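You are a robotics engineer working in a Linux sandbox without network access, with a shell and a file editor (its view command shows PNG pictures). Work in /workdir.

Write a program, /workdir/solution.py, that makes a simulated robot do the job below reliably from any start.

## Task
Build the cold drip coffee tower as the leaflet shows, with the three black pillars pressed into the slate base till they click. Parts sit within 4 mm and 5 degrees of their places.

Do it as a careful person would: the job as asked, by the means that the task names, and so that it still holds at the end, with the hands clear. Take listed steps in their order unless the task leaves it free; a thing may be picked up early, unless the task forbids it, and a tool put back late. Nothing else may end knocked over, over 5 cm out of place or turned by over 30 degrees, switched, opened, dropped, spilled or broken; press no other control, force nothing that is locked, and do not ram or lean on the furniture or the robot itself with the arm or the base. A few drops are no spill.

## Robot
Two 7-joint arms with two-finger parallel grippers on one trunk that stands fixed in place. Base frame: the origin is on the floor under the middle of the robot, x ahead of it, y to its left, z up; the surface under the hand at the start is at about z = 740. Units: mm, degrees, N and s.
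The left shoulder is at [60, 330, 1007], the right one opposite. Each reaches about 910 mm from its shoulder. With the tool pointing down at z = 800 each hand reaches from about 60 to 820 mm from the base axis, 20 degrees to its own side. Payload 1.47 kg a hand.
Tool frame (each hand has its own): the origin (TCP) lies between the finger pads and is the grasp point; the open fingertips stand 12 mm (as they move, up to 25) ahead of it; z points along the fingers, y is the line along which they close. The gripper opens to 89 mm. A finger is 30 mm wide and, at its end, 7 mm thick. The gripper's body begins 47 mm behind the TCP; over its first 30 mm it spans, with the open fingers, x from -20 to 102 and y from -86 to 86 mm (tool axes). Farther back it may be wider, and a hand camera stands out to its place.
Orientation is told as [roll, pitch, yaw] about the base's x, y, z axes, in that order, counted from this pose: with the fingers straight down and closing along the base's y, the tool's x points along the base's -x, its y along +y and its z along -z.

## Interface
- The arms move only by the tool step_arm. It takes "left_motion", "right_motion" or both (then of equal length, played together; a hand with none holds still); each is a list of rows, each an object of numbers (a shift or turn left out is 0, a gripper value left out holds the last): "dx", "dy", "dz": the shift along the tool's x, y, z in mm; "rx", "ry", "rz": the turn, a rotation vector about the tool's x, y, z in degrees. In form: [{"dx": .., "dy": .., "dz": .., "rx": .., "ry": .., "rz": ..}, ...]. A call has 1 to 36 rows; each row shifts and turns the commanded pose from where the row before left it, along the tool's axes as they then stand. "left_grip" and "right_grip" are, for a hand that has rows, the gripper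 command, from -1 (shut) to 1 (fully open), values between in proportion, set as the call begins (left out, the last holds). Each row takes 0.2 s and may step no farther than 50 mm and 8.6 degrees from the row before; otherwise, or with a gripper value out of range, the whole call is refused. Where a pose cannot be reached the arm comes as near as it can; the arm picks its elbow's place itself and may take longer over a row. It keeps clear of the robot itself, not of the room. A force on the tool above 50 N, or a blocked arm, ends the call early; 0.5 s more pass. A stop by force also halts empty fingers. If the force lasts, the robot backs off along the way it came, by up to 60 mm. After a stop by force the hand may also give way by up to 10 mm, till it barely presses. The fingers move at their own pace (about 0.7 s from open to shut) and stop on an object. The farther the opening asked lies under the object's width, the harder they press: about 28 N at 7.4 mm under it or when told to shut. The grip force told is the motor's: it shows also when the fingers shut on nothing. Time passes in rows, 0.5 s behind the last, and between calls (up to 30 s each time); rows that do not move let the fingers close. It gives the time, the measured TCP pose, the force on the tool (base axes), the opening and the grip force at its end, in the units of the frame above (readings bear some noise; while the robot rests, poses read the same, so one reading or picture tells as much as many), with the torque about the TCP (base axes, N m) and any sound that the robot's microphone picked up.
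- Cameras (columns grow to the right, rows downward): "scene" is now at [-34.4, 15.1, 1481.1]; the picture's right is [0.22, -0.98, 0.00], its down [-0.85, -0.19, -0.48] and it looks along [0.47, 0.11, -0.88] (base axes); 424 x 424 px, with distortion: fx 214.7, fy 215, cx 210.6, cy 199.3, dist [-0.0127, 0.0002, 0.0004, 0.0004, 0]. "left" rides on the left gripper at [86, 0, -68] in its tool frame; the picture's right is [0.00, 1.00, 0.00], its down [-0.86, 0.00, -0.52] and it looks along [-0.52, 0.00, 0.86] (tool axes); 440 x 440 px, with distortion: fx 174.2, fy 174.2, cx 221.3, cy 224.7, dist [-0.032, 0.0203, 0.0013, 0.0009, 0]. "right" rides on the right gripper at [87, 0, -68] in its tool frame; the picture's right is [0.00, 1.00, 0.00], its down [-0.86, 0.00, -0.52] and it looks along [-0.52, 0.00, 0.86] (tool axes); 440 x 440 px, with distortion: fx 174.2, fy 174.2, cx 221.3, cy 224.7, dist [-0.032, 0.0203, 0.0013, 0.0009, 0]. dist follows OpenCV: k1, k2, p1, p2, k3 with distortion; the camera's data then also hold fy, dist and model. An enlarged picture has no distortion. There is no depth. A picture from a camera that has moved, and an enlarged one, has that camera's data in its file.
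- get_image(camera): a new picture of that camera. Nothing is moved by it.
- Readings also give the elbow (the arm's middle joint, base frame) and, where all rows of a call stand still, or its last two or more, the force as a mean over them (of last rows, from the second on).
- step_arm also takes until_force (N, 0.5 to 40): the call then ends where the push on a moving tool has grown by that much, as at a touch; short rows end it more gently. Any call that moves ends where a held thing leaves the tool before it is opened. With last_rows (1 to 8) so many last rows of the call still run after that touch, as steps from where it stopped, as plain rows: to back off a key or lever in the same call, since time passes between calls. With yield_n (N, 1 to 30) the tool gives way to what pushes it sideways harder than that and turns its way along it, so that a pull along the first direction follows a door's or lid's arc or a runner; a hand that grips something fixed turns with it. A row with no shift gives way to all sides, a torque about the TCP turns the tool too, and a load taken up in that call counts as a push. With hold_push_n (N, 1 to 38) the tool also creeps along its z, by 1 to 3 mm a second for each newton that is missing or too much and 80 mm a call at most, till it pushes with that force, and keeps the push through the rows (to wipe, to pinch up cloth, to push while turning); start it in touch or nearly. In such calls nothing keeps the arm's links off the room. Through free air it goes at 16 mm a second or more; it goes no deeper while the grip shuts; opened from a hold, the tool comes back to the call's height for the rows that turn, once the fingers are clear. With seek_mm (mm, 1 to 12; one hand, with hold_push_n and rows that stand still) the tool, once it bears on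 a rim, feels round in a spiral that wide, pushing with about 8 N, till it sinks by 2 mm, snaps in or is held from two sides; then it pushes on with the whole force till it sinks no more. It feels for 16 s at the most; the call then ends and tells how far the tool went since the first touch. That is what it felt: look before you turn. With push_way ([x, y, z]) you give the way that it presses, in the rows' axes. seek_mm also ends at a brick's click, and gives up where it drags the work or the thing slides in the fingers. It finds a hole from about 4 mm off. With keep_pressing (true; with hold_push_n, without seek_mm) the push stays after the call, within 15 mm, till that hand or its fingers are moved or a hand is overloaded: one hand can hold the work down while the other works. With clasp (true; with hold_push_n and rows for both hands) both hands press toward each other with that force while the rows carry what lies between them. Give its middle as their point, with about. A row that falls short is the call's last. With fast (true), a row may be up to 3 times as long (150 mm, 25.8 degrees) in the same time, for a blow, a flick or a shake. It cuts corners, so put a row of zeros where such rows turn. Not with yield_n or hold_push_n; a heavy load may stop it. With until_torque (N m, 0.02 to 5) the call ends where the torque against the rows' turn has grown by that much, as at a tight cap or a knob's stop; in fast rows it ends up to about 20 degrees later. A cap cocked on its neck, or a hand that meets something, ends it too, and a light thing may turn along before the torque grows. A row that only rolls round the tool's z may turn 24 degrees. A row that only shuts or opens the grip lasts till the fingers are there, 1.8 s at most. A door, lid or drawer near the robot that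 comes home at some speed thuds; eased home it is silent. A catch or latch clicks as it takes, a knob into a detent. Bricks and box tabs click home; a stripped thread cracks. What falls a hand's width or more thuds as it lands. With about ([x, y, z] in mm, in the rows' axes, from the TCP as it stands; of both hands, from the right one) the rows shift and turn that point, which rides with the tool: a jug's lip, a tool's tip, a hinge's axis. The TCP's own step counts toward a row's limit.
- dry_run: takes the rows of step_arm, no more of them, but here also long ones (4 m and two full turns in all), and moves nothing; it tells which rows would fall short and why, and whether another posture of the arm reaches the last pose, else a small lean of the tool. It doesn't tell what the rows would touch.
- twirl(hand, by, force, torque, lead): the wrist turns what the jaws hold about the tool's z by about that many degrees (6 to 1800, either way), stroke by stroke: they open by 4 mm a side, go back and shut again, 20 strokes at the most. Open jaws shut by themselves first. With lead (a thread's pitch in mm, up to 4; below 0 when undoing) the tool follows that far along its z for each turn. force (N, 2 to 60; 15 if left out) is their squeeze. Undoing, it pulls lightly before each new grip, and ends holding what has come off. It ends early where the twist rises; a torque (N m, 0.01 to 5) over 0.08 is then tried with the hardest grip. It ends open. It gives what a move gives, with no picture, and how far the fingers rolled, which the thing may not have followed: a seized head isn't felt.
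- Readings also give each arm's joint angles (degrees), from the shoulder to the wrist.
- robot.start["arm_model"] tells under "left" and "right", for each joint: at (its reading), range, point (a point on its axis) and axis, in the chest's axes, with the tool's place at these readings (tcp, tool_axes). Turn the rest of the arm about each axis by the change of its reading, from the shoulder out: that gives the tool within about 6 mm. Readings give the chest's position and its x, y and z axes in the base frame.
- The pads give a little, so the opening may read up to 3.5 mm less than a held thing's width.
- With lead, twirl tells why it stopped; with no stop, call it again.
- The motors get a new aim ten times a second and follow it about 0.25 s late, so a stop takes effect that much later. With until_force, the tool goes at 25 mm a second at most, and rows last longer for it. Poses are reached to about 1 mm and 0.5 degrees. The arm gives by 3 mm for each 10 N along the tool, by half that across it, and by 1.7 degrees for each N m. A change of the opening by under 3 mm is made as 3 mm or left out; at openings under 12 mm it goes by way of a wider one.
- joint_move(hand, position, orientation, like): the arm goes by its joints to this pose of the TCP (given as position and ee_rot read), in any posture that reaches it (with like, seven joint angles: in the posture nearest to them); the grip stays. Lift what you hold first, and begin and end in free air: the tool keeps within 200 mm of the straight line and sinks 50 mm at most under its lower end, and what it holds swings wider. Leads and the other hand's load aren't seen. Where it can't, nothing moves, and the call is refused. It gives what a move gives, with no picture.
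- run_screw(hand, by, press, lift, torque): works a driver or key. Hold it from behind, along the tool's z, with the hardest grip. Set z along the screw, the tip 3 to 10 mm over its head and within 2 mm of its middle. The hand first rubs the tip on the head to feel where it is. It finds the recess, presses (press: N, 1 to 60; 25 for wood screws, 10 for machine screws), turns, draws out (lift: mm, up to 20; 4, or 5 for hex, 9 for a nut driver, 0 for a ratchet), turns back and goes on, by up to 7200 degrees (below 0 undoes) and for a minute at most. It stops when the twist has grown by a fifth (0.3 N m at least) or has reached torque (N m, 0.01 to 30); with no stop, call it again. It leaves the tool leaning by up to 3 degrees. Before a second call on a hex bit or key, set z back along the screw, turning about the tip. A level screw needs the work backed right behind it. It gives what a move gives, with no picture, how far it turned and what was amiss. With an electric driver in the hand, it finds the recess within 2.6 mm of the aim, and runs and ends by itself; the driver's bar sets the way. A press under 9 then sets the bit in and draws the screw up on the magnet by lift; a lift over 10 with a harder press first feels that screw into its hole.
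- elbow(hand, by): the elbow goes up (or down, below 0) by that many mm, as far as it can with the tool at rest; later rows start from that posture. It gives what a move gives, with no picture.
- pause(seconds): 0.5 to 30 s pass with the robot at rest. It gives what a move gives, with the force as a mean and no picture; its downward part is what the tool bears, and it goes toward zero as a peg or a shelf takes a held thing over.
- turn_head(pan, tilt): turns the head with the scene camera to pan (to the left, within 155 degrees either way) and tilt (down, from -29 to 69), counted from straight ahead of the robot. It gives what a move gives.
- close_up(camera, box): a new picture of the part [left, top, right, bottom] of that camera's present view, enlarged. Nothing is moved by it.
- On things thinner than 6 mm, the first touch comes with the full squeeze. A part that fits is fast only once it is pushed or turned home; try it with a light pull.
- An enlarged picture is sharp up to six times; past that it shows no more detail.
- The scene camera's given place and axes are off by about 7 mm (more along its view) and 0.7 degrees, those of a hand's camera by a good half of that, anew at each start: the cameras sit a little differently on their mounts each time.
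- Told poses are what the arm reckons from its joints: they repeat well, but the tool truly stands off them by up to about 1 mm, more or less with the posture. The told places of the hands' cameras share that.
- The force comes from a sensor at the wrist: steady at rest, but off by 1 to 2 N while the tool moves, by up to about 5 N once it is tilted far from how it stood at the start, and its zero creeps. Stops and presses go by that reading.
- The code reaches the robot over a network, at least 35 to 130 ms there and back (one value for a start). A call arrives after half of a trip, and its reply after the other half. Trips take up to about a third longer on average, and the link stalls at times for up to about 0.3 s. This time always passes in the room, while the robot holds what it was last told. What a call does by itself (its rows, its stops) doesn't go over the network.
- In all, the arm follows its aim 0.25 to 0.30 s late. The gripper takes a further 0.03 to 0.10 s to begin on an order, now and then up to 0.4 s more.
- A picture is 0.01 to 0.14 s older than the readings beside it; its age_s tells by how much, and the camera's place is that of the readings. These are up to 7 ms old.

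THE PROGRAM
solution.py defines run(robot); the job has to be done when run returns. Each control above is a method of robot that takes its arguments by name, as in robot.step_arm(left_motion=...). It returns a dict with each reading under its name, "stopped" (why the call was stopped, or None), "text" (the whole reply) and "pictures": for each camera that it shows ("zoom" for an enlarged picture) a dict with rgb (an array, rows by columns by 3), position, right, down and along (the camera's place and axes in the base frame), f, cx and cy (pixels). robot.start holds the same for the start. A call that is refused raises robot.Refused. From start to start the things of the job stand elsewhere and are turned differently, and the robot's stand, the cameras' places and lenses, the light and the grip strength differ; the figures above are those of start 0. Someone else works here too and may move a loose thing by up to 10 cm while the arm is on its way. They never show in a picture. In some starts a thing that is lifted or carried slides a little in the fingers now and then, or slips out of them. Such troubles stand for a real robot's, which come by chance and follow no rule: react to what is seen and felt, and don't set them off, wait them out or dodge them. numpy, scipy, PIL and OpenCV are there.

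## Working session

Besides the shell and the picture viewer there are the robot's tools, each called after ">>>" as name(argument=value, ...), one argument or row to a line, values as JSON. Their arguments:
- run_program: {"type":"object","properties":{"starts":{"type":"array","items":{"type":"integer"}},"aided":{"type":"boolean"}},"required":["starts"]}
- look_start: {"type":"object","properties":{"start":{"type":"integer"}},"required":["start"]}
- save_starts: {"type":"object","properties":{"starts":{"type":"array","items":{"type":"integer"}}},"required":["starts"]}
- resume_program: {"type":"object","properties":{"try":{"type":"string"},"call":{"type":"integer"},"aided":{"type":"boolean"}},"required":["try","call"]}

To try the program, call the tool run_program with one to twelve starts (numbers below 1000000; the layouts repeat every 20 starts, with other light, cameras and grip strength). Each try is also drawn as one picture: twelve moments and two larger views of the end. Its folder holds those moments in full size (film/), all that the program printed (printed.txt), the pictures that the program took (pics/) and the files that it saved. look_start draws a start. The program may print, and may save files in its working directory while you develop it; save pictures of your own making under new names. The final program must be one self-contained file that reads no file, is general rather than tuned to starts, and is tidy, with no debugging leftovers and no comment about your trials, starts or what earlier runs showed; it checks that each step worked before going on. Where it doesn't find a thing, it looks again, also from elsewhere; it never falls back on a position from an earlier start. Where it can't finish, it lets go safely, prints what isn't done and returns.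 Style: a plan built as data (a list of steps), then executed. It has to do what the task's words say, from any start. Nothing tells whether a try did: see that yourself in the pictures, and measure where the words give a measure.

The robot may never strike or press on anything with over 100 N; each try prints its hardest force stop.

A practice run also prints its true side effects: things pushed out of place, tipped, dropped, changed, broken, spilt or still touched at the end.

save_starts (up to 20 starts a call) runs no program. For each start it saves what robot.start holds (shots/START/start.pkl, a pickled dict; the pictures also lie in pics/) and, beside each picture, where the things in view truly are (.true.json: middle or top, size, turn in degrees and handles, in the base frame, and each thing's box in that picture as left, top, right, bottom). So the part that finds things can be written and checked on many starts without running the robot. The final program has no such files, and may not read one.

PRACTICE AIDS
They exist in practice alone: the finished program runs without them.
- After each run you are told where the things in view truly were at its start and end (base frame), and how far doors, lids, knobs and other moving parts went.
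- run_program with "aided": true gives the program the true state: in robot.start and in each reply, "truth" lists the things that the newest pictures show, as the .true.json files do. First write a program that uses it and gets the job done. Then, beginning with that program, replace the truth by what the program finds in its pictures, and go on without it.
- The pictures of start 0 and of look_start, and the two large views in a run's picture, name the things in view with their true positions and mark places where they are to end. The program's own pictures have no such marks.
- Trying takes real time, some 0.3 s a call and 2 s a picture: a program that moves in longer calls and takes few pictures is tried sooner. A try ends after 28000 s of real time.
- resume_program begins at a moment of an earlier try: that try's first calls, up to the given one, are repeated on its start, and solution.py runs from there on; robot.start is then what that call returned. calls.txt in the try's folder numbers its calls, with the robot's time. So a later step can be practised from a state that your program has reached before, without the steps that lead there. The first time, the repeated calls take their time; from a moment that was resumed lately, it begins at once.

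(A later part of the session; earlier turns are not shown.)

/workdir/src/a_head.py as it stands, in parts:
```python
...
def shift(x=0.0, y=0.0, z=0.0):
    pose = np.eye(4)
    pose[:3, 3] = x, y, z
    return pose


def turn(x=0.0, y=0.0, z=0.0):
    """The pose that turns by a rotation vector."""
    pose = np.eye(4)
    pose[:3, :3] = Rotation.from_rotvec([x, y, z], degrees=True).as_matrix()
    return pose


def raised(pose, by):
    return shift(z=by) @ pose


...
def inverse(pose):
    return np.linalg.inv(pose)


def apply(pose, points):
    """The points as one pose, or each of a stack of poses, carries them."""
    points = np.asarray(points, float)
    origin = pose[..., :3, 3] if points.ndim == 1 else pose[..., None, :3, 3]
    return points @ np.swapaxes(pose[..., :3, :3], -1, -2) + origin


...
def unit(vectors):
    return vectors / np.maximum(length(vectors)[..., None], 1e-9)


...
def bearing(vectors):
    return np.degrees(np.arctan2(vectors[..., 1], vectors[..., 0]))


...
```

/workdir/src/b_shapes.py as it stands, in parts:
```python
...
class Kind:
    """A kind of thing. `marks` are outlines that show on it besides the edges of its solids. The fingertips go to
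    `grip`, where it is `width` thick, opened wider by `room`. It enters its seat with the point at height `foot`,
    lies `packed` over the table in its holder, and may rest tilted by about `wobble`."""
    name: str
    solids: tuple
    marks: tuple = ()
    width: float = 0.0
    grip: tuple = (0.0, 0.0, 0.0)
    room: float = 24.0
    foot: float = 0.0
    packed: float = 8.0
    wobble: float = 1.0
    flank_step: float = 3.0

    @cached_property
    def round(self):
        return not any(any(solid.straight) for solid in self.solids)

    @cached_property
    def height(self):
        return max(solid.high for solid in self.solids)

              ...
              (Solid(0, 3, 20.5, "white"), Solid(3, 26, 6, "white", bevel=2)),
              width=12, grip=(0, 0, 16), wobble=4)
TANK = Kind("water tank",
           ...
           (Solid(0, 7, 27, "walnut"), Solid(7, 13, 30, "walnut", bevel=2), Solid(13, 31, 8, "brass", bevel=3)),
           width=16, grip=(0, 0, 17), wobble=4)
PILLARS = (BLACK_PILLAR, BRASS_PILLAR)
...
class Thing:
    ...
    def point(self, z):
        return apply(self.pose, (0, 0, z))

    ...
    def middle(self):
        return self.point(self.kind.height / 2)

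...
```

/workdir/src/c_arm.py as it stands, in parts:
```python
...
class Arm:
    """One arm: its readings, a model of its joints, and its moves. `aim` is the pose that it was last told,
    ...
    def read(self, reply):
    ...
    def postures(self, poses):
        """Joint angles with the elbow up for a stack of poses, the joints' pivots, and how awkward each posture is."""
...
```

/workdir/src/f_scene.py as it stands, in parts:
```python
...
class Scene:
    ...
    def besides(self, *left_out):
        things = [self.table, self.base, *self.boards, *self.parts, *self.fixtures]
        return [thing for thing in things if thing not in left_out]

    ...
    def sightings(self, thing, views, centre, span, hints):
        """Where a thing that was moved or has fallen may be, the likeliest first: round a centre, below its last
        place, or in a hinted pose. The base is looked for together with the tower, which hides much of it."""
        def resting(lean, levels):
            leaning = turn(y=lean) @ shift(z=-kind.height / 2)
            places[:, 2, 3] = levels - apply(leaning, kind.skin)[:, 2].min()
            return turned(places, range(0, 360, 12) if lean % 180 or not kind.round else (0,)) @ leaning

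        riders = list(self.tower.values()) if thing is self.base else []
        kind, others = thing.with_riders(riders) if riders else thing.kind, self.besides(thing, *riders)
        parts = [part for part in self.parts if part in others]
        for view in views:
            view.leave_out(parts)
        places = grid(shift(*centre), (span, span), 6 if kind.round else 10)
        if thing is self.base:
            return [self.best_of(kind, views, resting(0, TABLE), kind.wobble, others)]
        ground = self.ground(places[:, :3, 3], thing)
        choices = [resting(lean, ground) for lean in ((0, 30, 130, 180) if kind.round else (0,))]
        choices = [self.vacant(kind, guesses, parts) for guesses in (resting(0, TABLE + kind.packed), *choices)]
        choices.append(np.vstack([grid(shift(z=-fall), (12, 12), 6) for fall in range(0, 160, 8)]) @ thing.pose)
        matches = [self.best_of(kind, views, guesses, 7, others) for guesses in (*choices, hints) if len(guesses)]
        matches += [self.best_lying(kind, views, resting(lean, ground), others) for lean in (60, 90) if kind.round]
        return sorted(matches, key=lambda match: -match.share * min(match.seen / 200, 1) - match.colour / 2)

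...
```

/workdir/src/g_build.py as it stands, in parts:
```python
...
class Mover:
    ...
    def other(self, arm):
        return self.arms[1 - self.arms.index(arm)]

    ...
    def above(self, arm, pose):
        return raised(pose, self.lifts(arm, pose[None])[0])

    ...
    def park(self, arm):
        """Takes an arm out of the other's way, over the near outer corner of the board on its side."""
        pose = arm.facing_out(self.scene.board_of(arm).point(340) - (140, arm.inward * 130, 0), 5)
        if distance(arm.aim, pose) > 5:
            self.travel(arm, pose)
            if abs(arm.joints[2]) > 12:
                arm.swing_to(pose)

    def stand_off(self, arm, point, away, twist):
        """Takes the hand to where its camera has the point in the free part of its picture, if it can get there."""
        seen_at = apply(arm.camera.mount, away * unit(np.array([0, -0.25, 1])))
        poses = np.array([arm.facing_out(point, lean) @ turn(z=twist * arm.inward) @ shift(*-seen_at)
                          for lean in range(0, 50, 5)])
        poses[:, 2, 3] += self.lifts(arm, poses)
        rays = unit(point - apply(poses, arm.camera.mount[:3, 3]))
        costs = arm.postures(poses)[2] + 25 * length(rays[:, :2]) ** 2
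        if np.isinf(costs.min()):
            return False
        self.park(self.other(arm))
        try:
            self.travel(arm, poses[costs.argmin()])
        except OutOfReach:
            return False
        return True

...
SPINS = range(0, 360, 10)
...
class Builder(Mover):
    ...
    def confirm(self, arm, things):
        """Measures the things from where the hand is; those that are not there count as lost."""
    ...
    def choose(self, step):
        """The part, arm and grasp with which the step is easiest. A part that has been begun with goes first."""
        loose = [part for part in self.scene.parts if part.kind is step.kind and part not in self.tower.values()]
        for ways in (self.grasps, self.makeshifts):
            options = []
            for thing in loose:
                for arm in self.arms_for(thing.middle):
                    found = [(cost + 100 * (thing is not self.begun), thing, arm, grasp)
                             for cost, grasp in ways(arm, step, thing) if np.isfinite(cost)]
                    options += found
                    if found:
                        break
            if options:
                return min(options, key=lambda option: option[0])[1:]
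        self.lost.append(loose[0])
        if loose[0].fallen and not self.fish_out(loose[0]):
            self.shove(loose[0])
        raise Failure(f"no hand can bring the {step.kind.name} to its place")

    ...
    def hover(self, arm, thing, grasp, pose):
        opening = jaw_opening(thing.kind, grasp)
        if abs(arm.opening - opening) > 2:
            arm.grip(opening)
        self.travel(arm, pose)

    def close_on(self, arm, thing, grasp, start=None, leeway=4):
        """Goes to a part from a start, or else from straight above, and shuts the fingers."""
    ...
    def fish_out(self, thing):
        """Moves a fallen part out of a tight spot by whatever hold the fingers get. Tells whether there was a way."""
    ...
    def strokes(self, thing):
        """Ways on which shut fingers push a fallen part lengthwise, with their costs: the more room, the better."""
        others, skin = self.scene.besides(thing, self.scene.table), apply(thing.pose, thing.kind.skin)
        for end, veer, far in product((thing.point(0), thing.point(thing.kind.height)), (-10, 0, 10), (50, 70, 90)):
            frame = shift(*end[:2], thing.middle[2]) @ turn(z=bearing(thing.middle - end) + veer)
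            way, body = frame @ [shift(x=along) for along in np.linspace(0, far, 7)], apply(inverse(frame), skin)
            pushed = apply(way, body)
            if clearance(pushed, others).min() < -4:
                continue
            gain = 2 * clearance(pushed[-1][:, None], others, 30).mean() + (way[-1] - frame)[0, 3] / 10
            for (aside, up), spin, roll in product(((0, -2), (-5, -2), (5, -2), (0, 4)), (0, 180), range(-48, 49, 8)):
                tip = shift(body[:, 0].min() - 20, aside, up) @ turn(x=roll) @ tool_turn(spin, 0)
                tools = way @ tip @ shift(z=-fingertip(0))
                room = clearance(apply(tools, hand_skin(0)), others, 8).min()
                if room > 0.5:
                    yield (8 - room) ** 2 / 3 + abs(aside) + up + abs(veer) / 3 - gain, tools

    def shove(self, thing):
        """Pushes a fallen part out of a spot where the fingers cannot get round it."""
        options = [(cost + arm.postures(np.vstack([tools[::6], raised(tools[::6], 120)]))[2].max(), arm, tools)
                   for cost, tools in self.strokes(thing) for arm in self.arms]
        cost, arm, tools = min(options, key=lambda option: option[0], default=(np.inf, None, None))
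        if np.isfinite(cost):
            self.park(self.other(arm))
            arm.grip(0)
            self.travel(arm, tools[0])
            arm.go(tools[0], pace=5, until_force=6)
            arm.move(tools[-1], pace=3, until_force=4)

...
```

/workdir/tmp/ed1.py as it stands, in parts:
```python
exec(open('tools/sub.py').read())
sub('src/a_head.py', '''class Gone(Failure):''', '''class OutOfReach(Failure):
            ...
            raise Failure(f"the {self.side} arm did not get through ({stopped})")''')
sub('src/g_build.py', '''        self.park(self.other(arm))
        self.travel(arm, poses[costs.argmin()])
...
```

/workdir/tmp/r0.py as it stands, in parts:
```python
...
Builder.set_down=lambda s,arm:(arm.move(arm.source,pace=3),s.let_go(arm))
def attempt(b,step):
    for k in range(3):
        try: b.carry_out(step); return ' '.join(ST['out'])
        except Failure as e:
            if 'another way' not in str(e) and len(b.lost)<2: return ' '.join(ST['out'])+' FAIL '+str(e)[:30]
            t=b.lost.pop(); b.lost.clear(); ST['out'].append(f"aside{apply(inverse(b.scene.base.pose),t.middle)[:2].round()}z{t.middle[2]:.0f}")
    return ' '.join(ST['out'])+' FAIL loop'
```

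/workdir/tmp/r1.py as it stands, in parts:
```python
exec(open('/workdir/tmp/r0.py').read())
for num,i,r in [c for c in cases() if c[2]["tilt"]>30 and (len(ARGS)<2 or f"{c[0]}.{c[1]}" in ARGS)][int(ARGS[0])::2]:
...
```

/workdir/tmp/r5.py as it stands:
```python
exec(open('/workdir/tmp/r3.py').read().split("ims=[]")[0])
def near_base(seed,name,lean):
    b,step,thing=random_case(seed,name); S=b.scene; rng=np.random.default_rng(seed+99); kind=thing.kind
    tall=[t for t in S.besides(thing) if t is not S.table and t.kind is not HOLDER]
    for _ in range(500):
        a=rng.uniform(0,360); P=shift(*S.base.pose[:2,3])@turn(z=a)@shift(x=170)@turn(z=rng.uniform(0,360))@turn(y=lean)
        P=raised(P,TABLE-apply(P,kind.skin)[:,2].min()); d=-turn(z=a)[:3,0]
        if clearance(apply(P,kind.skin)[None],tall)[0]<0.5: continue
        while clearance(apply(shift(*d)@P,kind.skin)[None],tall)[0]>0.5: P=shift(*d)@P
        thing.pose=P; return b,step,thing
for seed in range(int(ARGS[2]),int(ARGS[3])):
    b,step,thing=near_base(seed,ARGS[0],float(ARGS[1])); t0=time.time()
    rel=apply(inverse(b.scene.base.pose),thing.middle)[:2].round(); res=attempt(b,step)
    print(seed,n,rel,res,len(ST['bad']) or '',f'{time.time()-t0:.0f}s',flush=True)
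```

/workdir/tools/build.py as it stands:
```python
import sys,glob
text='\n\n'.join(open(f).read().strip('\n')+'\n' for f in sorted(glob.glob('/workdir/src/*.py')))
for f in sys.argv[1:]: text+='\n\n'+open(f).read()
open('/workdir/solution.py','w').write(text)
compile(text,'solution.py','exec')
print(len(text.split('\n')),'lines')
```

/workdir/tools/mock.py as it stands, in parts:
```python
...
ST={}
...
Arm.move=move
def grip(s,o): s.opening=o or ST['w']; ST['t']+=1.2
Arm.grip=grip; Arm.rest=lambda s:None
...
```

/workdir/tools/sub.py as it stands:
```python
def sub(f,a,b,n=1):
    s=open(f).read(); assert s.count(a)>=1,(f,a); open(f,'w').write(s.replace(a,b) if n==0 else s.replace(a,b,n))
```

```bash
cd /workdir && python3 - <<'EOF'
exec(open('tools/sub.py').read())
sub('src/g_build.py', '''        """Ways on which shut fingers push a fallen part lengthwise, with their costs: the more room, the better."""
        others, skin = self.scene.besides(thing, self.scene.table), apply(thing.pose, thing.kind.skin)
        for end, veer, far in product((thing.point(0), thing.point(thing.kind.height)), (-10, 0, 10), (50, 70, 90)):
            frame = shift(*end[:2], thing.middle[2]) @ turn(z=bearing(thing.middle - end) + veer)
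''', '''        """Ways on which shut fingers push a part, with their costs: the more room it gains, the better.
        A long part is pushed lengthwise, so that it does not roll."""
        others, skin = self.scene.besides(thing, self.scene.table), apply(thing.pose, thing.kind.skin)
        lines = product((thing.point(0), thing.point(thing.kind.height)), (-10, 0, 10))
        for (end, veer), far in product(product([thing.middle], SPINS[::2]) if thing.kind.squat else lines, (50, 70, 90)):
            frame = shift(*end[:2], thing.middle[2]) @ turn(z=bearing(thing.middle - end) + veer)
''')
sub('src/g_build.py', '''        """Pushes a fallen part out of a spot where the fingers cannot get round it."""''', '''        """Pushes a part out of a spot where the fingers cannot get round it."""''')
sub('src/g_build.py', '''        if loose[0].fallen and not self.fish_out(loose[0]):
''', '''        if (loose[0].fallen or loose[0].kind.squat) and not self.fish_out(loose[0]):
''')
s=open('tmp/r0.py').read()
s=s.replace("def attempt(b,step):\n    for k in range(3):","""_mv=Arm.move
def _mv2(s,*poses,pace=30.,**o):
    if o.get('until_force')==4 and pace==3 and not s.load:
        d=(poses[-1]-s.aim)[:3,3]; SH.pose=shift(*(d-13*unit(d)))@SH.pose; ST['out'].append(f'shove{d[:2].round()}'); ST['shoved']=1
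    return _mv(s,*poses,pace=pace,**o)
Arm.move=_mv2
def attempt(b,step):
    global SH; SH=b.begun
    for k in range(4):""").replace("and len(b.lost)<2:","and len(b.lost)<2 and not ST.pop('shoved',0):")
open('tmp/r0.py','w').write(s)
EOF
(OMP_NUM_THREADS=1 timeout 560 python3 tmp/r5.py "tank lid" 141 2 4 > tmp/r5_c.txt 2>&1;  OMP_NUM_THREADS=1 timeout 300 python3 tmp/r5.py "tank lid" 141 7 8 >> tmp/r5_c.txt 2>&1 ) & OMP_NUM_THREADS=1 timeout 260 python3 tmp/r5.py "tank lid" 0 2 3;  OMP_NUM_THREADS=1 timeout 260 python3 tmp/r5.py "tank lid" 0 7 8; timeout 200 tail --pid=$! -f /dev/null; cut -c1-250 tmp/r5_c.txt
```

```text
Traceback (most recent call last):
  File "/workdir/tmp/r5.py", line 13, in <module>
    rel=apply(inverse(b.scene.base.pose),thing.middle)[:2].round(); res=attempt(b,step)
                                                                        ~~~~~~~^^^^^^^^
  File "<string>", line 27, in attempt
  File "/workdir/src/g_build.py", line 511, in carry_out
    arm = arm or self.fetch(step)
                 ~~~~~~~~~~^^^^^^
  File "/workdir/src/g_build.py", line 344, in fetch
    thing, arm, grasp = self.choose(step)
                        ~~~~~~~~~~~^^^^^^
  File "/workdir/src/g_build.py", line 249, in choose
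    self.shove(loose[0])
    ~~~~~~~~~~^^^^^^^^^^
  File "/workdir/src/g_build.py", line 327, in shove
    arm.grip(0)
    ~~~~~~~~^^^
  File "<string>", line 47, in grip
KeyError: 'w'
Traceback (most recent call last):
  File "/workdir/tmp/r5.py", line 13, in <module>
    rel=apply(inverse(b.scene.base.pose),thing.middle)[:2].round(); res=attempt(b,step)
                                                                        ~~~~~~~^^^^^^^^
  File "<string>", line 27, in attempt
  File "/workdir/src/g_build.py", line 511, in carry_out
    arm = arm or self.fetch(step)
                 ~~~~~~~~~~^^^^^^
  File "/workdir/src/g_build.py", line 344, in fetch
    thing, arm, grasp = self.choose(step)
                        ~~~~~~~~~~~^^^^^^
  File "/workdir/src/g_build.py", line 249, in choose
    self.shove(loose[0])
    ~~~~~~~~~~^^^^^^^^^^
  File "/workdir/src/g_build.py", line 327, in shove
    arm.grip(0)
    ~~~~~~~~^^^
  File "<string>", line 47, in grip
KeyError: 'w'Traceback (most recent call last):
  File "/workdir/tmp/r5.py", line 13, in <module>
    rel=apply(inverse(b.scene.base.pose),thing.middle)[:2].round(); res=attempt(b,step)
                                                                        ~~~~~~~^^^^^^^^
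  File "<string>", line 27, in attempt
  File "/workdir/src/g_build.py", line 511, in carry_out
    arm = arm or self.fetch(step)
                 ~~~~~~~~~~^^^^^^
  File "/workdir/src/g_build.py", line 344, in fetch
    thing, arm, grasp = self.choose(step)
                        ~~~~~~~~~~~^^^^^^
  File "/workdir/src/g_build.py", line 249, in choose
    self.shove(loose[0])
    ~~~~~~~~~~^^^^^^^^^^
  File "/workdir/src/g_build.py", line 327, in shove
    arm.grip(0)
    ~~~~~~~~^^^
  File "<string>", line 47, in grip
KeyError: 'w'
Traceback (most recent call last):
  File "/workdir/tmp/r5.py", line 13, in <module>
    rel=apply(inverse(b.scene.base.pose),thing.middle)[:2].round(); res=attempt(b,step)
                                                                        ~~~~~~~^^^^^^^^
  File "<string>", line 27, in attempt
  File "/workdir/src/g_build.py", line 511, in carry_out
    arm = arm or self.fetch(step)
                 ~~~~~~~~~~^^^^^^
  File "/workdir/src/g_build.py", line 344, in fetch
    thing, arm, grasp = self.choose(step)
                        ~~~~~~~~~~~^^^^^^
  File "/workdir/src/g_build.py", line 249, in choose
    self.shove(loose[0])
    ~~~~~~~~~~^^^^^^^^^^
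  File "/workdir/src/g_build.py", line 327, in shove
    arm.grip(0)
    ~~~~~~~~^^^
  File "<string>", line 47, in grip
KeyError: 'w'
```

```bash
cd /workdir && sed -i "s/s.opening=o or ST\['w'\]/s.opening=o or ST.pop('w',0)/" tools/mock.py; (OMP_NUM_THREADS=1 timeout 560 python3 tmp/r5.py "tank lid" 141 2 4 > tmp/r5_c.txt 2>&1;  OMP_NUM_THREADS=1 timeout 300 python3 tmp/r5.py "tank lid" 141 7 8 >> tmp/r5_c.txt 2>&1 ) & OMP_NUM_THREADS=1 timeout 260 python3 tmp/r5.py "tank lid" 0 2 3 2>&1 | tail -3;  OMP_NUM_THREADS=1 timeout 260 python3 tmp/r5.py "tank lid" 0 7 8 2>&1 | tail -3; timeout 300 tail --pid=$! -f /dev/null; cut -c1-250 tmp/r5_c.txt | tail
```

```text
2 16 [-21. -96.] shove[16. 89.] aside[ 56. -98.]z756 lid:l32 4 85s
7 18 [116. -27.] shove[12. 69.] aside[132.  27.]z756 lid:l42 3 76s
2 16 [-13. -93.] shove[16. 89.] aside[ 64. -96.]z757 lid:l145 aside[188. 106.]z765 lid:l120 lid:r22 5 135s
3 16 [-54. -82.]  FAIL no hand can bring the tank lid  88s
7 18 [117. -25.] shove[12. 69.] aside[133.  29.]z757 lid:l120 lid:r32 5 96s
```

```bash
cd /workdir && sed -i "s/len(ST\['bad'\]) or ''/ST['bad'][:5] or ''/" tmp/r5.py && (OMP_NUM_THREADS=1 timeout 260 python3 tmp/r5.py "tank lid" 0 2 3 2>&1 | tail -3 &  OMP_NUM_THREADS=1 timeout 260 python3 tmp/r5.py "tank lid" 141 9 10 2>&1 | tail -3; OMP_NUM_THREADS=1 timeout 260 python3 tmp/r5.py "tank lid" 141 11 12 2>&1 | tail -3; wait); grep -n "out of reach" runs/027_start1301/log.txt | cut -c1-260 | head -5
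```

```text
9 8 [ 29. 110.] lid:l146 aside[203.  54.]z757 lid:r150 lid:l0 [('x', 'left', [586.0, 140.0, 1023.0], [19.0, 46.0, 0.0, 40.0, 2.0, 117.0, 5.0])] 33s
11 2 [ 41. -83.] lid:l150 lid:r32 [('x', 'left', [646.0, 149.0, 1029.0], [19.0, 44.0, 0.0, 42.0, -4.0, 103.0, 11.0])] 16s
2 16 [-21. -96.] shove[16. 89.] aside[ 56. -98.]z756 lid:l32 [('x', 'left', [631.0, 45.0, 1069.0], [27.0, 41.0, 0.0, 41.0, -0.0, 98.0, -3.0]), ('x', 'left', [690.0, 85.0, 1012.0], [21.0, 57.0, 0.0, 23.0, -0.0, 100.0, 101.0]), ('x', 'left', [690.0, 85.0, 1012.0], [21.0, 57.0, 0.0, 23.0, -0.0, 100.0, 99.0]), ('x', 'left', [694.0, 128.0, 983.0], [6.0, 52.0, 0.0, 41.0, 31.0, 95.0, -104.0])] 72s
865:  #469 1467.6 r n19  [780.5, -58.3, 937.8] [-7.3, 14.5, -168.3] F [-0.2, -0.4, -0.1] M [0.04, -0.04, 0.01] op 39.9 J [18, 65, 4, 25, 2, 74, 7] right hand out of reach, approached as far as the arm can: row 7 (row 7: the arm is stretched; short by 12.0 mm a
866:FAILURE in look_for the right arm did not get through (out of reach)
1189:  #562 2192.4 r n20  [730.9, -6.2, 964.0] [-2.6, 12.0, -144.3] F [-0.6, 0.2, 0.0] M [-0.04, -0.12, -0.04] op 39.9 J [23, 64, 5, 21, 0, 83, -11] right hand out of reach, approached as far as the arm can: row 10 (row 10: the arm is stretched; short by 12.0 
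1190:FAILURE in look_for the right arm did not get through (out of reach)
1543:  #663 2998.2 r n20  [721.4, -1.2, 972.0] [-0.3, 11.0, -136.4] F [-0.7, 0.0, 0.4] M [0.0, -0.12, -0.03] op 39.9 J [23, 63, 10, 22, -5, 85, -17] right hand out of reach, approached as far as the arm can: row 11 (row 11: the arm is stretched; short by 12.0 
```

```bash
cd /workdir && python3 - <<'EOF'
exec(open('tools/sub.py').read())
sub('src/g_build.py', '''        options = [(cost + arm.postures(np.vstack([tools[::6], raised(tools[::6], 120)]))[2].max(), arm, tools)
                   for cost, tools in self.strokes(thing) for arm in self.arms]
''', '''        def strain(arm, ends):
            return arm.postures(np.array([*ends, *(self.above(arm, end) for end in ends)]))[2].max()

        options = [(cost + strain(arm, tools[::6]), arm, tools)
                   for cost, tools in self.strokes(thing) for arm in self.arms]
''')
sub('src/g_build.py', '''        lines = product((thing.point(0), thing.point(thing.kind.height)), (-10, 0, 10))
        for (end, veer), far in product(product([thing.middle], SPINS[::2]) if thing.kind.squat else lines, (50, 70, 90)):
''', '''        ends = [thing.middle] if thing.kind.squat else [thing.point(0), thing.point(thing.kind.height)]
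        for end, veer, far in product(ends, SPINS[::2] if thing.kind.squat else (-10, 0, 10), (50, 70, 90)):
''')
sub('src/g_build.py', '''                    yield (8 - room) ** 2 / 3 + abs(aside) + up + abs(veer) / 3 - gain, tools
''', '''                    yield (8 - room) ** 2 / 3 + abs(aside) + up + abs(veer) / 3 * (not thing.kind.squat) - gain, tools
''')
EOF
(OMP_NUM_THREADS=1 timeout 560 python3 tmp/r5.py "tank lid" 0 2 3 2>&1 | tail -3 &  OMP_NUM_THREADS=1 timeout 560 python3 tmp/r5.py "tank lid" 0 7 8 2>&1 | tail -3;  wait)
```

```text
2 16 [-21. -96.]  FAIL no hand can bring the tank lid  70s
7 18 [116. -27.] shove[-12.  69.] aside[113.  29.]z756 FAIL no hand can bring the tank lid [('x', 'left', [685.0, 134.0, 958.0], [16.0, 52.0, 0.0, 40.0, 3.0, 95.0, -66.0]), ('x', 'left', [692.0, 130.0, 921.0], [16.0, 55.0, 0.0, 41.0, 4.0, 91.0, -64.0])] 112s
```

```bash
cd /workdir && python3 - <<'EOF'
exec(open('tools/sub.py').read())
sub('src/g_build.py', '''        def strain(arm, ends):
            return arm.postures(np.array([*ends, *(self.above(arm, end) for end in ends)]))[2].max()

        options = [(cost + strain(arm, tools[::6]), arm, tools)
                   for cost, tools in self.strokes(thing) for arm in self.arms]
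''', '''        options = [(cost + arm.postures(np.vstack([tools[::6], raised(tools[::6], 140)]))[2].max(), arm, tools)
                   for cost, tools in self.strokes(thing) for arm in self.arms]
''')
sub('src/g_build.py', '''        ends = [thing.middle] if thing.kind.squat else [thing.point(0), thing.point(thing.kind.height)]
        for end, veer, far in product(ends, SPINS[::2] if thing.kind.squat else (-10, 0, 10), (50, 70, 90)):
            frame = shift(*end[:2], thing.middle[2]) @ turn(z=bearing(thing.middle - end) + veer)
''', '''        lengthwise = [(end, bearing(thing.middle - end) + veer, abs(veer) / 3)
                      for end, veer in product((thing.point(0), thing.point(thing.kind.height)), (-10, 0, 10))]
        any_way = [(thing.middle, heading, 0) for heading in SPINS[::2]]
        for (end, heading, askew), far in product(any_way if thing.kind.squat else lengthwise, (50, 70, 90)):
            frame = shift(*end[:2], thing.middle[2]) @ turn(z=heading)
''')
sub('src/g_build.py', '''abs(veer) / 3 * (not thing.kind.squat) - gain''', '''askew - gain''')
EOF
(OMP_NUM_THREADS=1 timeout 560 python3 tmp/r5.py "tank lid" 0 2 3 2>&1 | tail -3 &  OMP_NUM_THREADS=1 timeout 560 python3 tmp/r5.py "tank lid" 0 7 8 2>&1 | tail -3;  wait) | cut -c1-150
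for r in 1308 1315; do grep -n "HEARD\|FAILURE\|LOOK_FOR\|chose\|DROP" runs/027_start$r/log.txt | tail -22 | head -12 | cut -c1-160; echo; done
```

```text
7 18 [116. -27.] shove[12. 69.] aside[132.  27.]z756 lid:l42 [('x', 'left', [687.0, 196.0, 992.0], [12.0, 53.0, 0.0, 33.0, 0.0, 102.0, 92.0]), ('x', '
2 16 [-21. -96.] shove[-12. -69.] aside[-78. -94.]z756 lid:r22 [('x', 'left', [680.0, 25.0, 981.0], [26.0, 62.0, 0.0, 19.0, -0.0, 99.0, 106.0]), ('x',
388:    chose right lean 0 at [658. -64. 798.] tilt 0
415:    chose right lean 12 at [437. -60. 798.] tilt 0
445:    chose left lean 0 at [418. 412. 765.] tilt 0
482:    chose right lean 12 at [ 652. -243.  800.] tilt 0
513:    chose right lean 12 at [ 389. -168.  764.] tilt 0
528:INJECT DROP [497. -32. 852.] tilt 52
530:HEARD 353 ['heard: thud']
538:FAILURE in carry_out the lid has slipped
544:LOOK_FOR tank lid 
576:FAILURE in fetch no hand can bring the tank lid to its place
580:LOOK_FOR tank lid 
612:FAILURE in fetch no hand can bring the tank lid to its place

576:INJECT DROP [642. -27. 920.] tilt 49
578:HEARD 376 ['heard: thud']
586:FAILURE in carry_out the lid has slipped
592:LOOK_FOR tank lid 
623:    chose right lean 32 at [640. -68. 764.] tilt 0
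639:INJECT DROP [611.  22. 939.] tilt 43
641:HEARD 408 ['heard: thud']
649:FAILURE in carry_out the lid has slipped
655:LOOK_FOR tank lid 
687:FAILURE in fetch no hand can bring the tank lid to its place
691:LOOK_FOR tank lid 
724:FAILURE in fetch no hand can bring the tank lid to its place
```

```bash
cd /workdir && sed -n 528,580p runs/027_start1308/log.txt | cut -c1-170 | grep -v "see\[" | head -30; sed -n 570,577p runs/027_start1308/log.txt | cut -c1-170; echo; sed -n 680,690p runs/027_start1315/log.txt | cut -c1-170; tail -3 runs/027_start1308/calls.txt | cut -c1-200
```

```text
INJECT DROP [497. -32. 852.] tilt 52
  #353 747.0 r n1 {'right_grip': 0.12} [477.7, -44.7, 863.7] [-0.3, 64.1, -146.0] F [-0.1, 1.4, 1.7] M [-0.27, 0.17, -0.13] op 50.4 J [25, 27, 10, 154, 2, -65, -5] heard:
HEARD 353 ['heard: thud']
  #354 748.6 r n0 {'seconds': 1} [477.7, -44.7, 863.6] [-0.3, 64.1, -146.0] F [-0.1, 1.4, 2.0] M [-0.29, 0.2, -0.14] op 50.4 J [25, 27, 10, 154, 2, -65, -5] 
  #355 750.1 r n0 {'seconds': 1} [477.7, -44.7, 863.6] [-0.3, 64.1, -146.0] F [-0.2, 1.7, 1.7] M [-0.28, 0.17, -0.17] op 50.4 J [25, 27, 10, 154, 2, -65, -5] 
  #356 752.8 r n10  [477.9, -45.0, 903.3] [-0.2, 0.1, -145.4] F [-0.1, 0.2, 0.4] M [-0.04, -0.02, 0.01] op 50.4 J [38, 11, -4, 115, 1, 54, -1] 
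  #357 754.4 r n1 {'right_grip': -1.0} [477.9, -45.0, 903.5] [-0.2, 0.1, -145.4] F [-0.2, 0.1, 0.3] M [-0.03, -0.03, 0.01] op 0.0 J [38, 11, -4, 115, 1, 54, -1] 
  #358 754.4 get_image right
  #359 754.4 get_image right
INJECT REST ([535.0, 17.0, 755.0], 141)
FAILURE in carry_out the lid has slipped
BACK_OFF 
  #360 756.1 r n0 {'seconds': 1} [477.9, -45.0, 903.5] [-0.2, 0.1, -145.4] F [-0.1, 0.0, 0.4] M [-0.01, -0.02, 0.01] op 0.0 J [38, 11, -4, 115, 1, 54, -1] 
  #361 757.6 r n0 {'seconds': 1} [477.9, -45.0, 903.5] [-0.2, 0.1, -145.4] F [0.1, 0.4, 0.4] M [-0.07, 0.0, 0.02] op 0.0 J [38, 11, -4, 115, 1, 54, -1] 
  #362 758.9 r n1 {'right_grip': -0.1} [477.9, -45.0, 903.5] [-0.2, 0.1, -145.4] F [0.0, 0.4, 0.6] M [-0.07, 0.0, 0.02] op 40.0 J [38, 11, -4, 115, 1, 54, -1] 
  #363 760.3 r n4 {'until_force': 10} [478.4, -44.4, 916.4] [-0.2, 0.1, -145.4] F [0.3, 0.0, 0.1] M [-0.01, 0.04, 0.02] op 40.0 J [38, 10, -4, 114, 1, 56, -1] 
LOOK_FOR tank lid 
  #364 762.2 r n6  [443.7, -52.4, 1059.7] [7.4, 12.9, -115.0] F [0.1, 0.1, 0.7] M [-0.04, 0.04, 0.03] op 40.0 J [39, -13, -3, 120, -1, 58, -28] 
  #365 762.2 close_up right
  #366 765.5 r n12  [475.0, -62.4, 1032.9] [-7.6, 6.5, 163.7] F [-0.1, 0.2, 0.9] M [-0.06, 0.01, 0.02] op 40.0 J [31, -5, 1, 114, 0, 61, 48] 
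  #367 765.5 close_up right
  #368 798.6 r n12  [495.4, -20.8, 961.9] [7.5, 12.9, -113.3] F [0.0, 0.3, 0.7] M [-0.09, 0.02, 0.01] op 40.0 J [32, 3, 4, 120, 0, 43, -31] 
  #369 798.6 close_up right
  #370 801.8 r n12  [493.3, 9.9, 1007.4] [-7.8, 6.5, 165.6] F [0.0, 0.4, 0.7] M [-0.08, 0.02, 0.02] op 40.0 J [36, 7, 3, 105, -1, 58, 53] 
  #371 801.8 close_up right
CARRY_OUT lid 
SHOVE tank lid 
FAILURE in fetch no hand can bring the tank lid to its place
BACK_OFF 
  #372 833.4 r n0 {'seconds': 1} [493.4, 10.0, 1007.5] [-7.8, 6.6, 165.7] F [-0.1, 0.0, 0.6] M [-0.02, 0.0, 0.03] op 40.0 J [36, 7, 3, 105, -1, 58, 53] 
    see[90] tank lid share 0.27 n394 col 0.36 at [542.8   7.3 766.3] tilt 48.4 err [ 7.8 -9.7 11.3] ttilt 141 3s
    see[90] tank lid share 0.45 n261 col 0.28 at [535.3  16.8 755.6] tilt 131.5 err [ 0.3 -0.2  0.6] ttilt 141 1s
    see[90] tank lid share 0.27 n409 col 0.08 at [534.9  53.8 770.5] tilt 88.8 err [-0.1 36.8 15.5] ttilt 141 3s
    see[90] tank lid share 0.28 n406 col 0.09 at [534.8  53.6 770.4] tilt 88.7 err [-0.2 36.6 15.4] ttilt 141 1s
CARRY_OUT lid 
SHOVE tank lid 
FAILURE in fetch no hand can bring the tank lid to its place
BACK_OFF 

    see[98] tank lid share 0.60 n250 col 0.44 at [601.4  50.4 754.4] tilt 139.9 err [ 0.4  0.4 -0.6] ttilt 142 2s
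    see[98] tank lid share 0.32 n393 col 0.51 at [599.4  38.5 770.5] tilt 46.1 err [ -1.6 -11.5  15.5] ttilt 142 3s
    see[98] tank lid share 0.51 n252 col 0.50 at [601.8  49.8 759. ] tilt 133.8 err [ 0.8 -0.2  4. ] ttilt 142 1s
    see[98] tank lid share 0.21 n396 col 0.28 at [589.3  63.3 768.4] tilt 89.6 err [-11.7  13.3  13.4] ttilt 142 3s
    see[98] tank lid share 0.20 n392 col 0.28 at [589.2  63.5 768.4] tilt 89.7 err [-11.8  13.5  13.4] ttilt 142 1s
CARRY_OUT lid 
SHOVE tank lid 
FAILURE in fetch no hand can bring the tank lid to its place
BACK_OFF 
  #427 1031.8 r n0 {'seconds': 1} [557.4, 43.1, 1007.2] [-7.8, 6.6, 164.6] F [0.2, 0.1, 0.2] M [0.0, 0.04, 0.0] op 40.1 J [12, 24, 32, 86, -15, 64, 61] 
  #428 1033.4 r n0 {'seconds': 1} [557.4, 43.1, 1007.2] [-7.8, 6.6, 164.6] F [-0.1, 0.1, 0.1] M [0.0, -0.01, 0.0] op 40.1 J [12, 24, 32, 86, -15, 64, 61] 
432 1288.9 s pause
433 1290.5 s pause
434 1293.7 s step_arm
```

```bash
cd /workdir && python3 - <<'EOF'
exec(open('tools/sub.py').read())
sub('src/g_build.py', '''        self.park(self.other(arm))
        self.hover(arm, thing, grasp, raised(thing.pose @ grasp, 50))
        self.confirm(arm, [thing])
        self.close_on(arm, thing, grasp, leeway=2 * thing.kind.radius - 9)
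''', '''        tool = shift(*-thing.middle[:2]) @ thing.pose @ grasp
        self.park(self.other(arm))
        self.hover(arm, thing, grasp, raised(thing.pose @ grasp, 50))
        self.confirm(arm, [thing])
        grasp = inverse(thing.pose) @ shift(*thing.middle[:2]) @ tool
        self.close_on(arm, thing, grasp, leeway=2 * thing.kind.radius - 9)
''')
sub('src/b_shapes.py', '''    lies `packed` over the table in its holder, and may rest tilted by about `wobble`."""''',
'''    lies `packed` over the table in its holder, may rest tilted by about `wobble`, and by `toppled` after a fall."""''')
sub('src/b_shapes.py', '''    wobble: float = 1.0
''', '''    wobble: float = 1.0
    toppled: float = 130.0
''')
sub('src/b_shapes.py', '''width=16, grip=(0, 0, 17), wobble=4)''', '''width=16, grip=(0, 0, 17), wobble=4, toppled=141)''')
sub('src/b_shapes.py', '''width=12, grip=(0, 0, 16), wobble=4)''', '''width=12, grip=(0, 0, 16), wobble=4, toppled=123)''')
sub('src/f_scene.py', '''((0, 30, 130, 180) if kind.round else (0,))''', '''((0, 30, kind.toppled, 180) if kind.round else (0,))''')
EOF
grep -h "ttilt 1[0-9][0-9]" runs/*/log.txt | grep "drip screen" | awk '{print $(NF-1)}' | sort | uniq -c; grep -h "INJECT REST" runs/*/log.txt | cut -c1-80 | head -20
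python3 tmp/mk_resume.py 027_start1308 87 12 "b.lost=[p for p in S.parts if p.kind is LID]; b.failures=1" && python3 tools/build.py tmp/dev_log.py tmp/dev_resume.py; sed -n 544,549p runs/027_start1308/log.txt | cut -c1-100
```

```text
    114 144
INJECT REST ([577.0, 81.0, 779.0], 142)
INJECT REST ([535.0, 17.0, 755.0], 141)
INJECT REST ([616.0, -15.0, 764.0], 0)
INJECT REST ([640.0, -67.0, 764.0], 0)
INJECT REST ([601.0, 50.0, 755.0], 142)
INJECT REST ([632.0, 4.0, 755.0], 142)
INJECT REST ([558.0, 7.0, 755.0], 142)
call 365
1809 lines
LOOK_FOR tank lid 
  #364 762.2 r n6  [443.7, -52.4, 1059.7] [7.4, 12.9, -115.0] F [0.1, 0.1, 0.7] M [-0.04, 0.04, 0.03
  #365 762.2 close_up right
  #366 765.5 r n12  [475.0, -62.4, 1032.9] [-7.6, 6.5, 163.7] F [-0.1, 0.2, 0.9] M [-0.06, 0.01, 0.0
  #367 765.5 close_up right
    see[88] tank lid share 0.27 n360 col 0.40 at [539.2  13.3 763.4] tilt 9.9 err [ 4.2 -3.7  8.4] t
```

```bash
cd /workdir && sed -i 's/, wobble=4, toppled=123)/, wobble=4)/' src/b_shapes.py && python3 tools/build.py tmp/dev_log.py tmp/dev_resume.py
```

```text
1809 lines
```

>>> resume_program(
  try="027_start1308",
  call=363,
  aided=true,
)

```text
start 1308: the program ran to its end; ended at 1013 s after 71 calls; force stops 0; side effects: none; picture: runs/028_start1308/film.png
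truly, at the start (base frame, mm): slate base middle [465.0, 111.0, 755.0], turned -29.0 degrees; brass pillar middle [435.0, -61.0, 797.0], turned -90.0 degrees; brass pillar middle [545.0, -62.0, 797.0], turned -90.0 degrees; brass pillar middle [655.0, -63.0, 797.0], turned -90.0 degrees; walnut deck middle [434.0, 410.0, 765.0], turned -89.0 degrees; walnut deck middle [598.0, 413.0, 765.0], turned -89.0 degrees; glass beaker middle [618.0, -134.0, 782.0], turned -84.0 degrees; grounds cup middle [555.0, -241.0, 797.0], turned -90.0 degrees; drip screen middle [510.0, -151.0, 761.0], turned 118.0 degrees; water tank middle [651.0, -242.0, 800.0], turned -90.0 degrees; tank lid middle [387.0, -170.0, 763.0], turned 73.0 degrees; black pillar middle [408.0, 275.0, 815.0], turned -89.0 degrees; black pillar middle [518.0, 276.0, 815.0], turned -89.0 degrees; black pillar middle [628.0, 278.0, 815.0], turned -89.0 degrees; bamboo peg board middle [544.0, -157.0, 763.0], turned -90.0 degrees; bamboo rack board middle [517.0, 371.0, 751.0], turned -89.0 degrees
truly, at the end (base frame, mm): slate base middle [465.0, 111.0, 755.0], turned -29.0 degrees; brass pillar middle [489.0, 154.0, 919.0], turned 169.0 degrees; brass pillar middle [396.0, 115.0, 919.0], turned 70.0 degrees; brass pillar middle [505.0, 57.0, 919.0], turned -89.0 degrees; walnut deck middle [470.0, 118.0, 959.0], turned -29.0 degrees; walnut deck middle [469.0, 118.0, 864.0], turned -29.0 degrees; glass beaker middle [462.0, 105.0, 798.0], turned -134.0 degrees; grounds cup middle [461.0, 105.0, 881.0], turned 171.0 degrees; drip screen middle [462.0, 106.0, 910.0], turned -164.0 degrees; water tank middle [462.0, 106.0, 978.0], turned -170.0 degrees; tank lid middle [463.0, 106.0, 1035.0], turned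 114.0 degrees; black pillar middle [488.0, 154.0, 817.0], turned -101.0 degrees; black pillar middle [397.0, 115.0, 817.0], turned 130.0 degrees; black pillar middle [505.0, 56.0, 817.0], turned 101.0 degrees; bamboo peg board middle [544.0, -157.0, 763.0], turned -90.0 degrees; bamboo rack board middle [517.0, 371.0, 751.0], turned -89.0 degrees
Trying again: no hand can bring the tank lid to its place.
calls 71 clock 1012.6 cpu 135 pics 14 failures ['and can bring the tank lid to its place']
```

```bash
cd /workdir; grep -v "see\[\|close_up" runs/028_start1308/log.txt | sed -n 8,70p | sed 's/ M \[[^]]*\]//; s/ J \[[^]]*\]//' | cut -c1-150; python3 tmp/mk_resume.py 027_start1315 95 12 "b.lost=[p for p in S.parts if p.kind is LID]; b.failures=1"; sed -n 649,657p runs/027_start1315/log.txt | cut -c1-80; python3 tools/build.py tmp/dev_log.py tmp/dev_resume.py
```

```text
  #7 771.7 r n12  [474.6, -61.8, 1033.5] [-7.4, 6.6, 163.5] F [0.0, 0.3, 1.2] op 40.0 
  #9 804.8 r n12  [496.1, -20.1, 962.6] [7.8, 12.8, -113.0] F [0.7, 0.0, 1.1] op 40.0 
  #11 808.1 r n12  [493.9, 11.6, 1008.1] [-7.5, 6.4, 165.5] F [0.1, 0.2, 0.8] op 40.0 
CARRY_OUT lid 
FISH_OUT tank lid 
  #13 839.3 r n1 {'right_grip': 0.66} [493.9, 11.5, 1008.1] [-7.5, 6.4, 165.6] F [0.2, 0.1, 0.4] op 73.9 
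  #14 840.4 r n2  [493.5, 11.2, 1022.0] [-7.5, 6.4, 165.6] F [-0.2, 0.4, 0.4] op 73.9 
  #15 842.7 r n8  [539.6, 10.2, 945.6] [0.0, -21.9, 129.7] F [0.1, 0.3, 0.1] op 73.9 
  #16 844.3 r n5  [539.9, 10.5, 886.4] [-0.1, -21.8, 129.8] F [0.4, 0.4, 0.5] op 73.9 
  #18 845.9 r n2  [540.0, 9.2, 886.6] [-0.1, -21.8, 129.8] F [0.0, 0.3, 0.0] op 73.9 
  #19 851.6 r n25 {'until_force': 6} [539.3, 9.8, 769.5] [-0.1, -21.8, 129.8] F [0.1, 0.5, 0.7] op 73.9 
  #20 853.4 r n1 {'right_grip': -1.0} [539.1, 9.5, 769.8] [-0.1, -21.8, 129.9] F [-0.2, 0.1, 0.5] op 59.6 
  #21 855.8 r n9 {'until_force': 10} [539.3, 9.5, 797.5] [-0.1, -21.8, 129.9] F [0.2, 0.4, -0.3] op 59.6 
DRAW_OUT right 
LAY_ASIDE right 
PUT_BACK right 
  #22 862.7 r n16  [539.2, 9.8, 1022.0] [0.2, -22.0, 129.7] F [0.5, 0.0, -0.3] op 59.6 
  #23 865.9 r n13  [659.6, 52.0, 805.3] [-0.3, -21.8, 69.7] F [0.1, 0.6, 0.1] op 59.6 
  #24 869.5 r n22 {'until_force': 4} [659.3, 51.2, 770.2] [-0.3, -21.8, 69.8] F [0.2, 0.5, 0.7] op 59.6 stopped in row 15 (right hand): touch
  #25 870.5 r n1 {'right_grip': 0.66} [659.3, 51.2, 770.1] [-0.3, -21.8, 69.8] F [0.0, 0.4, 0.5] op 73.9 
  #26 873.2 r n10  [659.2, 50.8, 824.1] [-0.3, -21.8, 69.8] F [0.2, 0.3, 0.2] op 73.9 
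FAILURE in fetch no hand can bring the tank lid to its place
BACK_OFF 
  #27 874.7 r n0 {'seconds': 1} [659.1, 50.8, 824.0] [-0.3, -21.8, 69.7] F [0.1, 0.4, 0.5] op 73.9 
  #28 876.3 r n0 {'seconds': 1} [659.1, 50.8, 824.0] [-0.3, -21.8, 69.7] F [0.1, 0.3, 0.4] op 73.9 
LOOK_FOR tank lid 
  #29 878.7 r n24  [641.9, 47.0, 909.4] [2.3, -10.3, 126.2] F [0.6, 0.2, 0.3] op 73.9 right hand out of reach, approached as far as the arm can: row 8
  #30 880.8 r n7  [620.9, 15.9, 1029.0] [-11.5, 9.4, 162.1] F [0.3, 0.4, 0.5] op 73.9 
  #32 900.6 r n12  [615.8, 17.6, 959.5] [7.6, 12.8, -116.3] F [0.4, -0.1, 0.6] op 73.9 
  #34 903.8 r n12  [605.7, 42.4, 918.7] [-11.5, 9.4, 161.5] F [0.0, 0.3, 0.4] op 73.9 
CARRY_OUT lid 
    chose left lean 120 at [664.  60. 754.] tilt 140
  #36 935.9 r n15  [406.3, -289.0, 1079.7] [-0.2, 4.8, -172.8] F [-0.1, 0.0, 0.2] op 73.9 
  #37 937.2 r n0  [405.7, -287.6, 1079.8] [-0.1, 5.2, -172.8] F [0.3, -0.3, 0.6] op 73.9 
  #38 938.2 l n1 {'left_grip': 0.66} [376.6, 503.2, 1080.0] [-0.2, 5.0, -151.1] F [0.3, -0.2, 0.6] op 73.9 
  #39 943.2 l n21  [661.1, 55.9, 912.1] [-0.1, -19.5, -116.1] F [0.1, -0.2, -0.3] op 73.9 
  #40 945.2 l n7  [661.1, 56.2, 826.6] [-0.1, -19.5, -116.1] F [-0.1, -0.2, 0.3] op 73.9 
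  #42 947.1 l n2  [659.6, 57.0, 826.2] [-0.3, -21.1, -116.0] F [0.0, -0.1, 0.1] op 73.9 
  #43 949.9 l n11 {'until_force': 6} [660.1, 57.1, 776.7] [-0.3, -21.1, -116.0] F [0.2, 0.4, 0.4] op 73.9 
  #44 951.5 l n1 {'left_grip': -1.0} [659.9, 57.2, 776.9] [-0.3, -21.1, -116.0] F [-0.2, 0.1, 0.5] op 58.8 
  #45 953.9 l n9 {'until_force': 10} [659.6, 57.0, 805.7] [-0.3, -21.1, -116.0] F [-0.2, 0.3, 0.1] op 58.8 
    load[9] tank lid moved [-0.2  0.1  0.4] tilt 141.3 err [-0.4  0.9 -0.1] ttilt 142
DRAW_OUT left 
HAND_OVER left lid 
  #47 958.4 l n3  [659.2, 56.8, 832.6] [-0.3, -21.1, -116.0] F [0.1, 0.2, -0.2] op 58.8 
  #48 964.2 l n26  [388.8, 8.2, 1090.7] [0.1, 0.0, 72.9] F [0.3, 0.1, -0.7] op 58.8 
  #49 967.7 l n14  [389.3, 7.8, 1128.4] [105.3, 60.8, 148.2] F [-0.5, 0.2, 0.2] op 58.8 
    load[10] tank lid moved [-1.1  1.8 -1.2] tilt 34.9 err [-0.8  2.3 -1.1] ttilt 35
  #51 970.7 r n1 {'right_grip': -0.1} [405.7, -287.7, 1080.1] [-0.1, 4.8, -172.8] F [0.2, 0.0, 0.2] op 40.0 
  #52 973.6 r n11  [376.1, -37.6, 1206.1] [-22.3, -14.8, 130.7] F [0.2, 0.2, 0.4] op 40.0 
  #53 974.8 r n3  [376.4, -37.6, 1190.5] [-22.3, -14.8, 130.8] F [0.0, 0.4, 0.5] op 40.0 
  #54 977.0 r n8 {'until_force': 6} [376.1, -18.5, 1162.2] [-22.4, -14.8, 130.8] F [-0.3, -0.2, 1.2] op 40.0 
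  #55 978.2 r n1 {'right_grip': -1.0} [376.2, -18.7, 1163.1] [-22.4, -14.8, 130.8] F [0.2, -0.8, 3.2] op 15.7 
  #56 979.3 l n1 {'left_grip': 0.66} [389.2, 7.9, 1128.5] [105.0, 60.9, 147.9] F [-0.6, 0.1, 0.4] op 73.6 
  #57 982.3 l n12  [459.4, 77.1, 1114.7] [105.0, 60.9, 147.9] F [0.0, 0.2, 0.2] op 73.6 
  #58 987.5 l n22  [376.3, 503.6, 1080.4] [0.0, 5.0, -151.1] F [-0.2, 0.2, 0.5] op 73.6 
  #59 989.5 l n0  [376.9, 503.5, 1079.7] [0.2, 4.9, -151.2] F [0.5, -0.3, 0.1] op 73.6 
  #60 993.2 r n14  [421.3, 71.4, 1097.9] [0.2, 12.1, -139.9] F [0.0, 0.1, 0.3] op 15.7 
    load[12] tank lid moved [2.5 1.7 1. ] tilt 0.2 err [1.6 0.2 0. ] ttilt 0
  #63 996.9 r n4  [457.7, 101.5, 1097.9] [0.2, 12.0, -140.0] F [0.2, 0.3, 0.5] op 15.7 
  #64 998.9 r n7 {'until_force': 6} [457.7, 101.2, 1069.3] [0.2, 12.0, -140.0] F [0.3, -0.2, 0.4] op 15.7 
LOWER right  
  #65 1002.1 r n13 {'until_force': 3.5} [457.9, 101.4, 1059.7] [0.1, 12.0, -140.0] F [0.3, -0.1, 0.5] op 15.7 stopped in row 13 (right hand): touch
call 420
FAILURE in carry_out the lid has slipped
BACK_OFF 
  #415 954.5 r n0 {'seconds': 1} [591.7, 9.2, 993.8] [-0.4, 0.0, -147.4] F [0.4,
  #416 956.1 r n0 {'seconds': 1} [591.7, 9.2, 993.8] [-0.4, 0.0, -147.4] F [0.5,
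  #417 957.3 r n1 {'right_grip': -0.1} [591.7, 9.2, 993.8] [-0.4, 0.0, -147.4] F
  #418 958.5 r n3 {'until_force': 10} [591.7, 9.0, 1000.3] [-0.4, 0.0, -147.4] F
LOOK_FOR tank lid 
  #419 960.4 r n6  [557.5, 3.3, 1061.8] [7.7, 13.3, -116.6] F [0.1, 0.0, -0.1] M
  #420 960.4 close_up right
1809 lines
```

```bash
cd /workdir && ls runs/026_start2046/ runs/027_start2046 | head -20; cat runs/026_start2046/printed.txt | head; wc -l runs/026_start2046/calls.txt; grep -n "pause" runs/026_start2046/calls.txt | head -12; grep -n "CARRY_OUT lid\|INJECT\|see\[8[0-9]\]" runs/027_start2046/log.txt | head -12 | cut -c1-120
```

```text
runs/026_start2046/:
calls.txt
film.png
printed.txt
solution.py

runs/027_start2046:
calls.txt
data.pkl
film
film.png
log.txt
pics
printed.txt
solution.py
Trying again: the walnut deck has slipped.
Trying again: the tank lid has slipped.
Trying again: no hand can bring the tank lid to its place.
Trying again: no hand can bring the tank lid to its place.
Trying again: no hand can bring the tank lid to its place.
Trying again: no hand can bring the tank lid to its place.
Trying again: no hand can bring the tank lid to its place.
Trying again: no hand can bring the tank lid to its place.
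Gave up: no hand can bring the tank lid to its place. Not done: lid.
494 runs/026_start2046/calls.txt
314:314 686.7 s pause
317:317 691.4 s pause
384:384 832.3 s pause
385:385 833.9 s pause
401:401 920.2 s pause
402:402 921.7 s pause
416:416 1008.7 s pause
417:417 1010.3 s pause
431:431 1109.9 s pause
432:432 1111.5 s pause
446:446 1198.5 s pause
447:447 1200.1 s pause
496:    see[81] walnut deck share 0.75 n156 col 0.70 moved [ 0.2  0.2 -0.1] tilt 0.1 err [-1.   1.   0.8] ttilt 0 0s
504:    see[82] water tank share 0.62 n267 col 0.68 moved [ 0.3 -0.5  0.7] tilt 0.3 err [ 0.6 -0.2  0.7] ttilt 0 0s
516:    see[84] walnut deck share 0.57 n162 col 0.60 moved [ 1. -1.  0.] tilt 0.0 err [0.2 0.1 0.8] ttilt 0 0s
527:    see[86] water tank share 0.69 n180 col 0.62 moved [ 0.2 -0.1 -0.3] tilt 0.1 err [ 0.4 -0.2  0.3] ttilt 0 0s
529:CARRY_OUT lid 
535:    see[87] tank lid share 0.71 n150 col 0.69 moved [-0.6  0.9 -0.1] tilt 15.3 err [-0.1  0.5 -0.1] ttilt 15 0s
581:CARRY_OUT lid 
631:CARRY_OUT lid 
645:INJECT DROP [640. -71. 881.] tilt 52
654:INJECT REST ([632.0, 4.0, 755.0], 142)
691:CARRY_OUT lid 
743:CARRY_OUT lid 
```

```bash
cd /workdir && sed -n 381,390p runs/026_start2046/calls.txt; python3 tmp/mk_resume.py 027_start2046 87 12 "lid=[p for p in S.parts if p.kind is LID][0]; b.lost=[lid]; b.failures=1; lid.pose=shift(*min(b.arms,key=lambda a:length(a.pose[:2,3]-S.base.pose[:2,3])).pose[:3,3]-(0,0,25))"; python3 tools/build.py tmp/dev_log.py tmp/dev_resume.py
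```

```text
381 824.0 s close_up
382 827.7 s step_arm
383 830.7 s step_arm
384 832.3 s pause
385 833.9 s pause
386 835.0 s step_arm
387 837.4 s step_arm
388 838.9 s step_arm
389 838.9 s close_up
390 842.0 s step_arm
call 351
1809 lines
```

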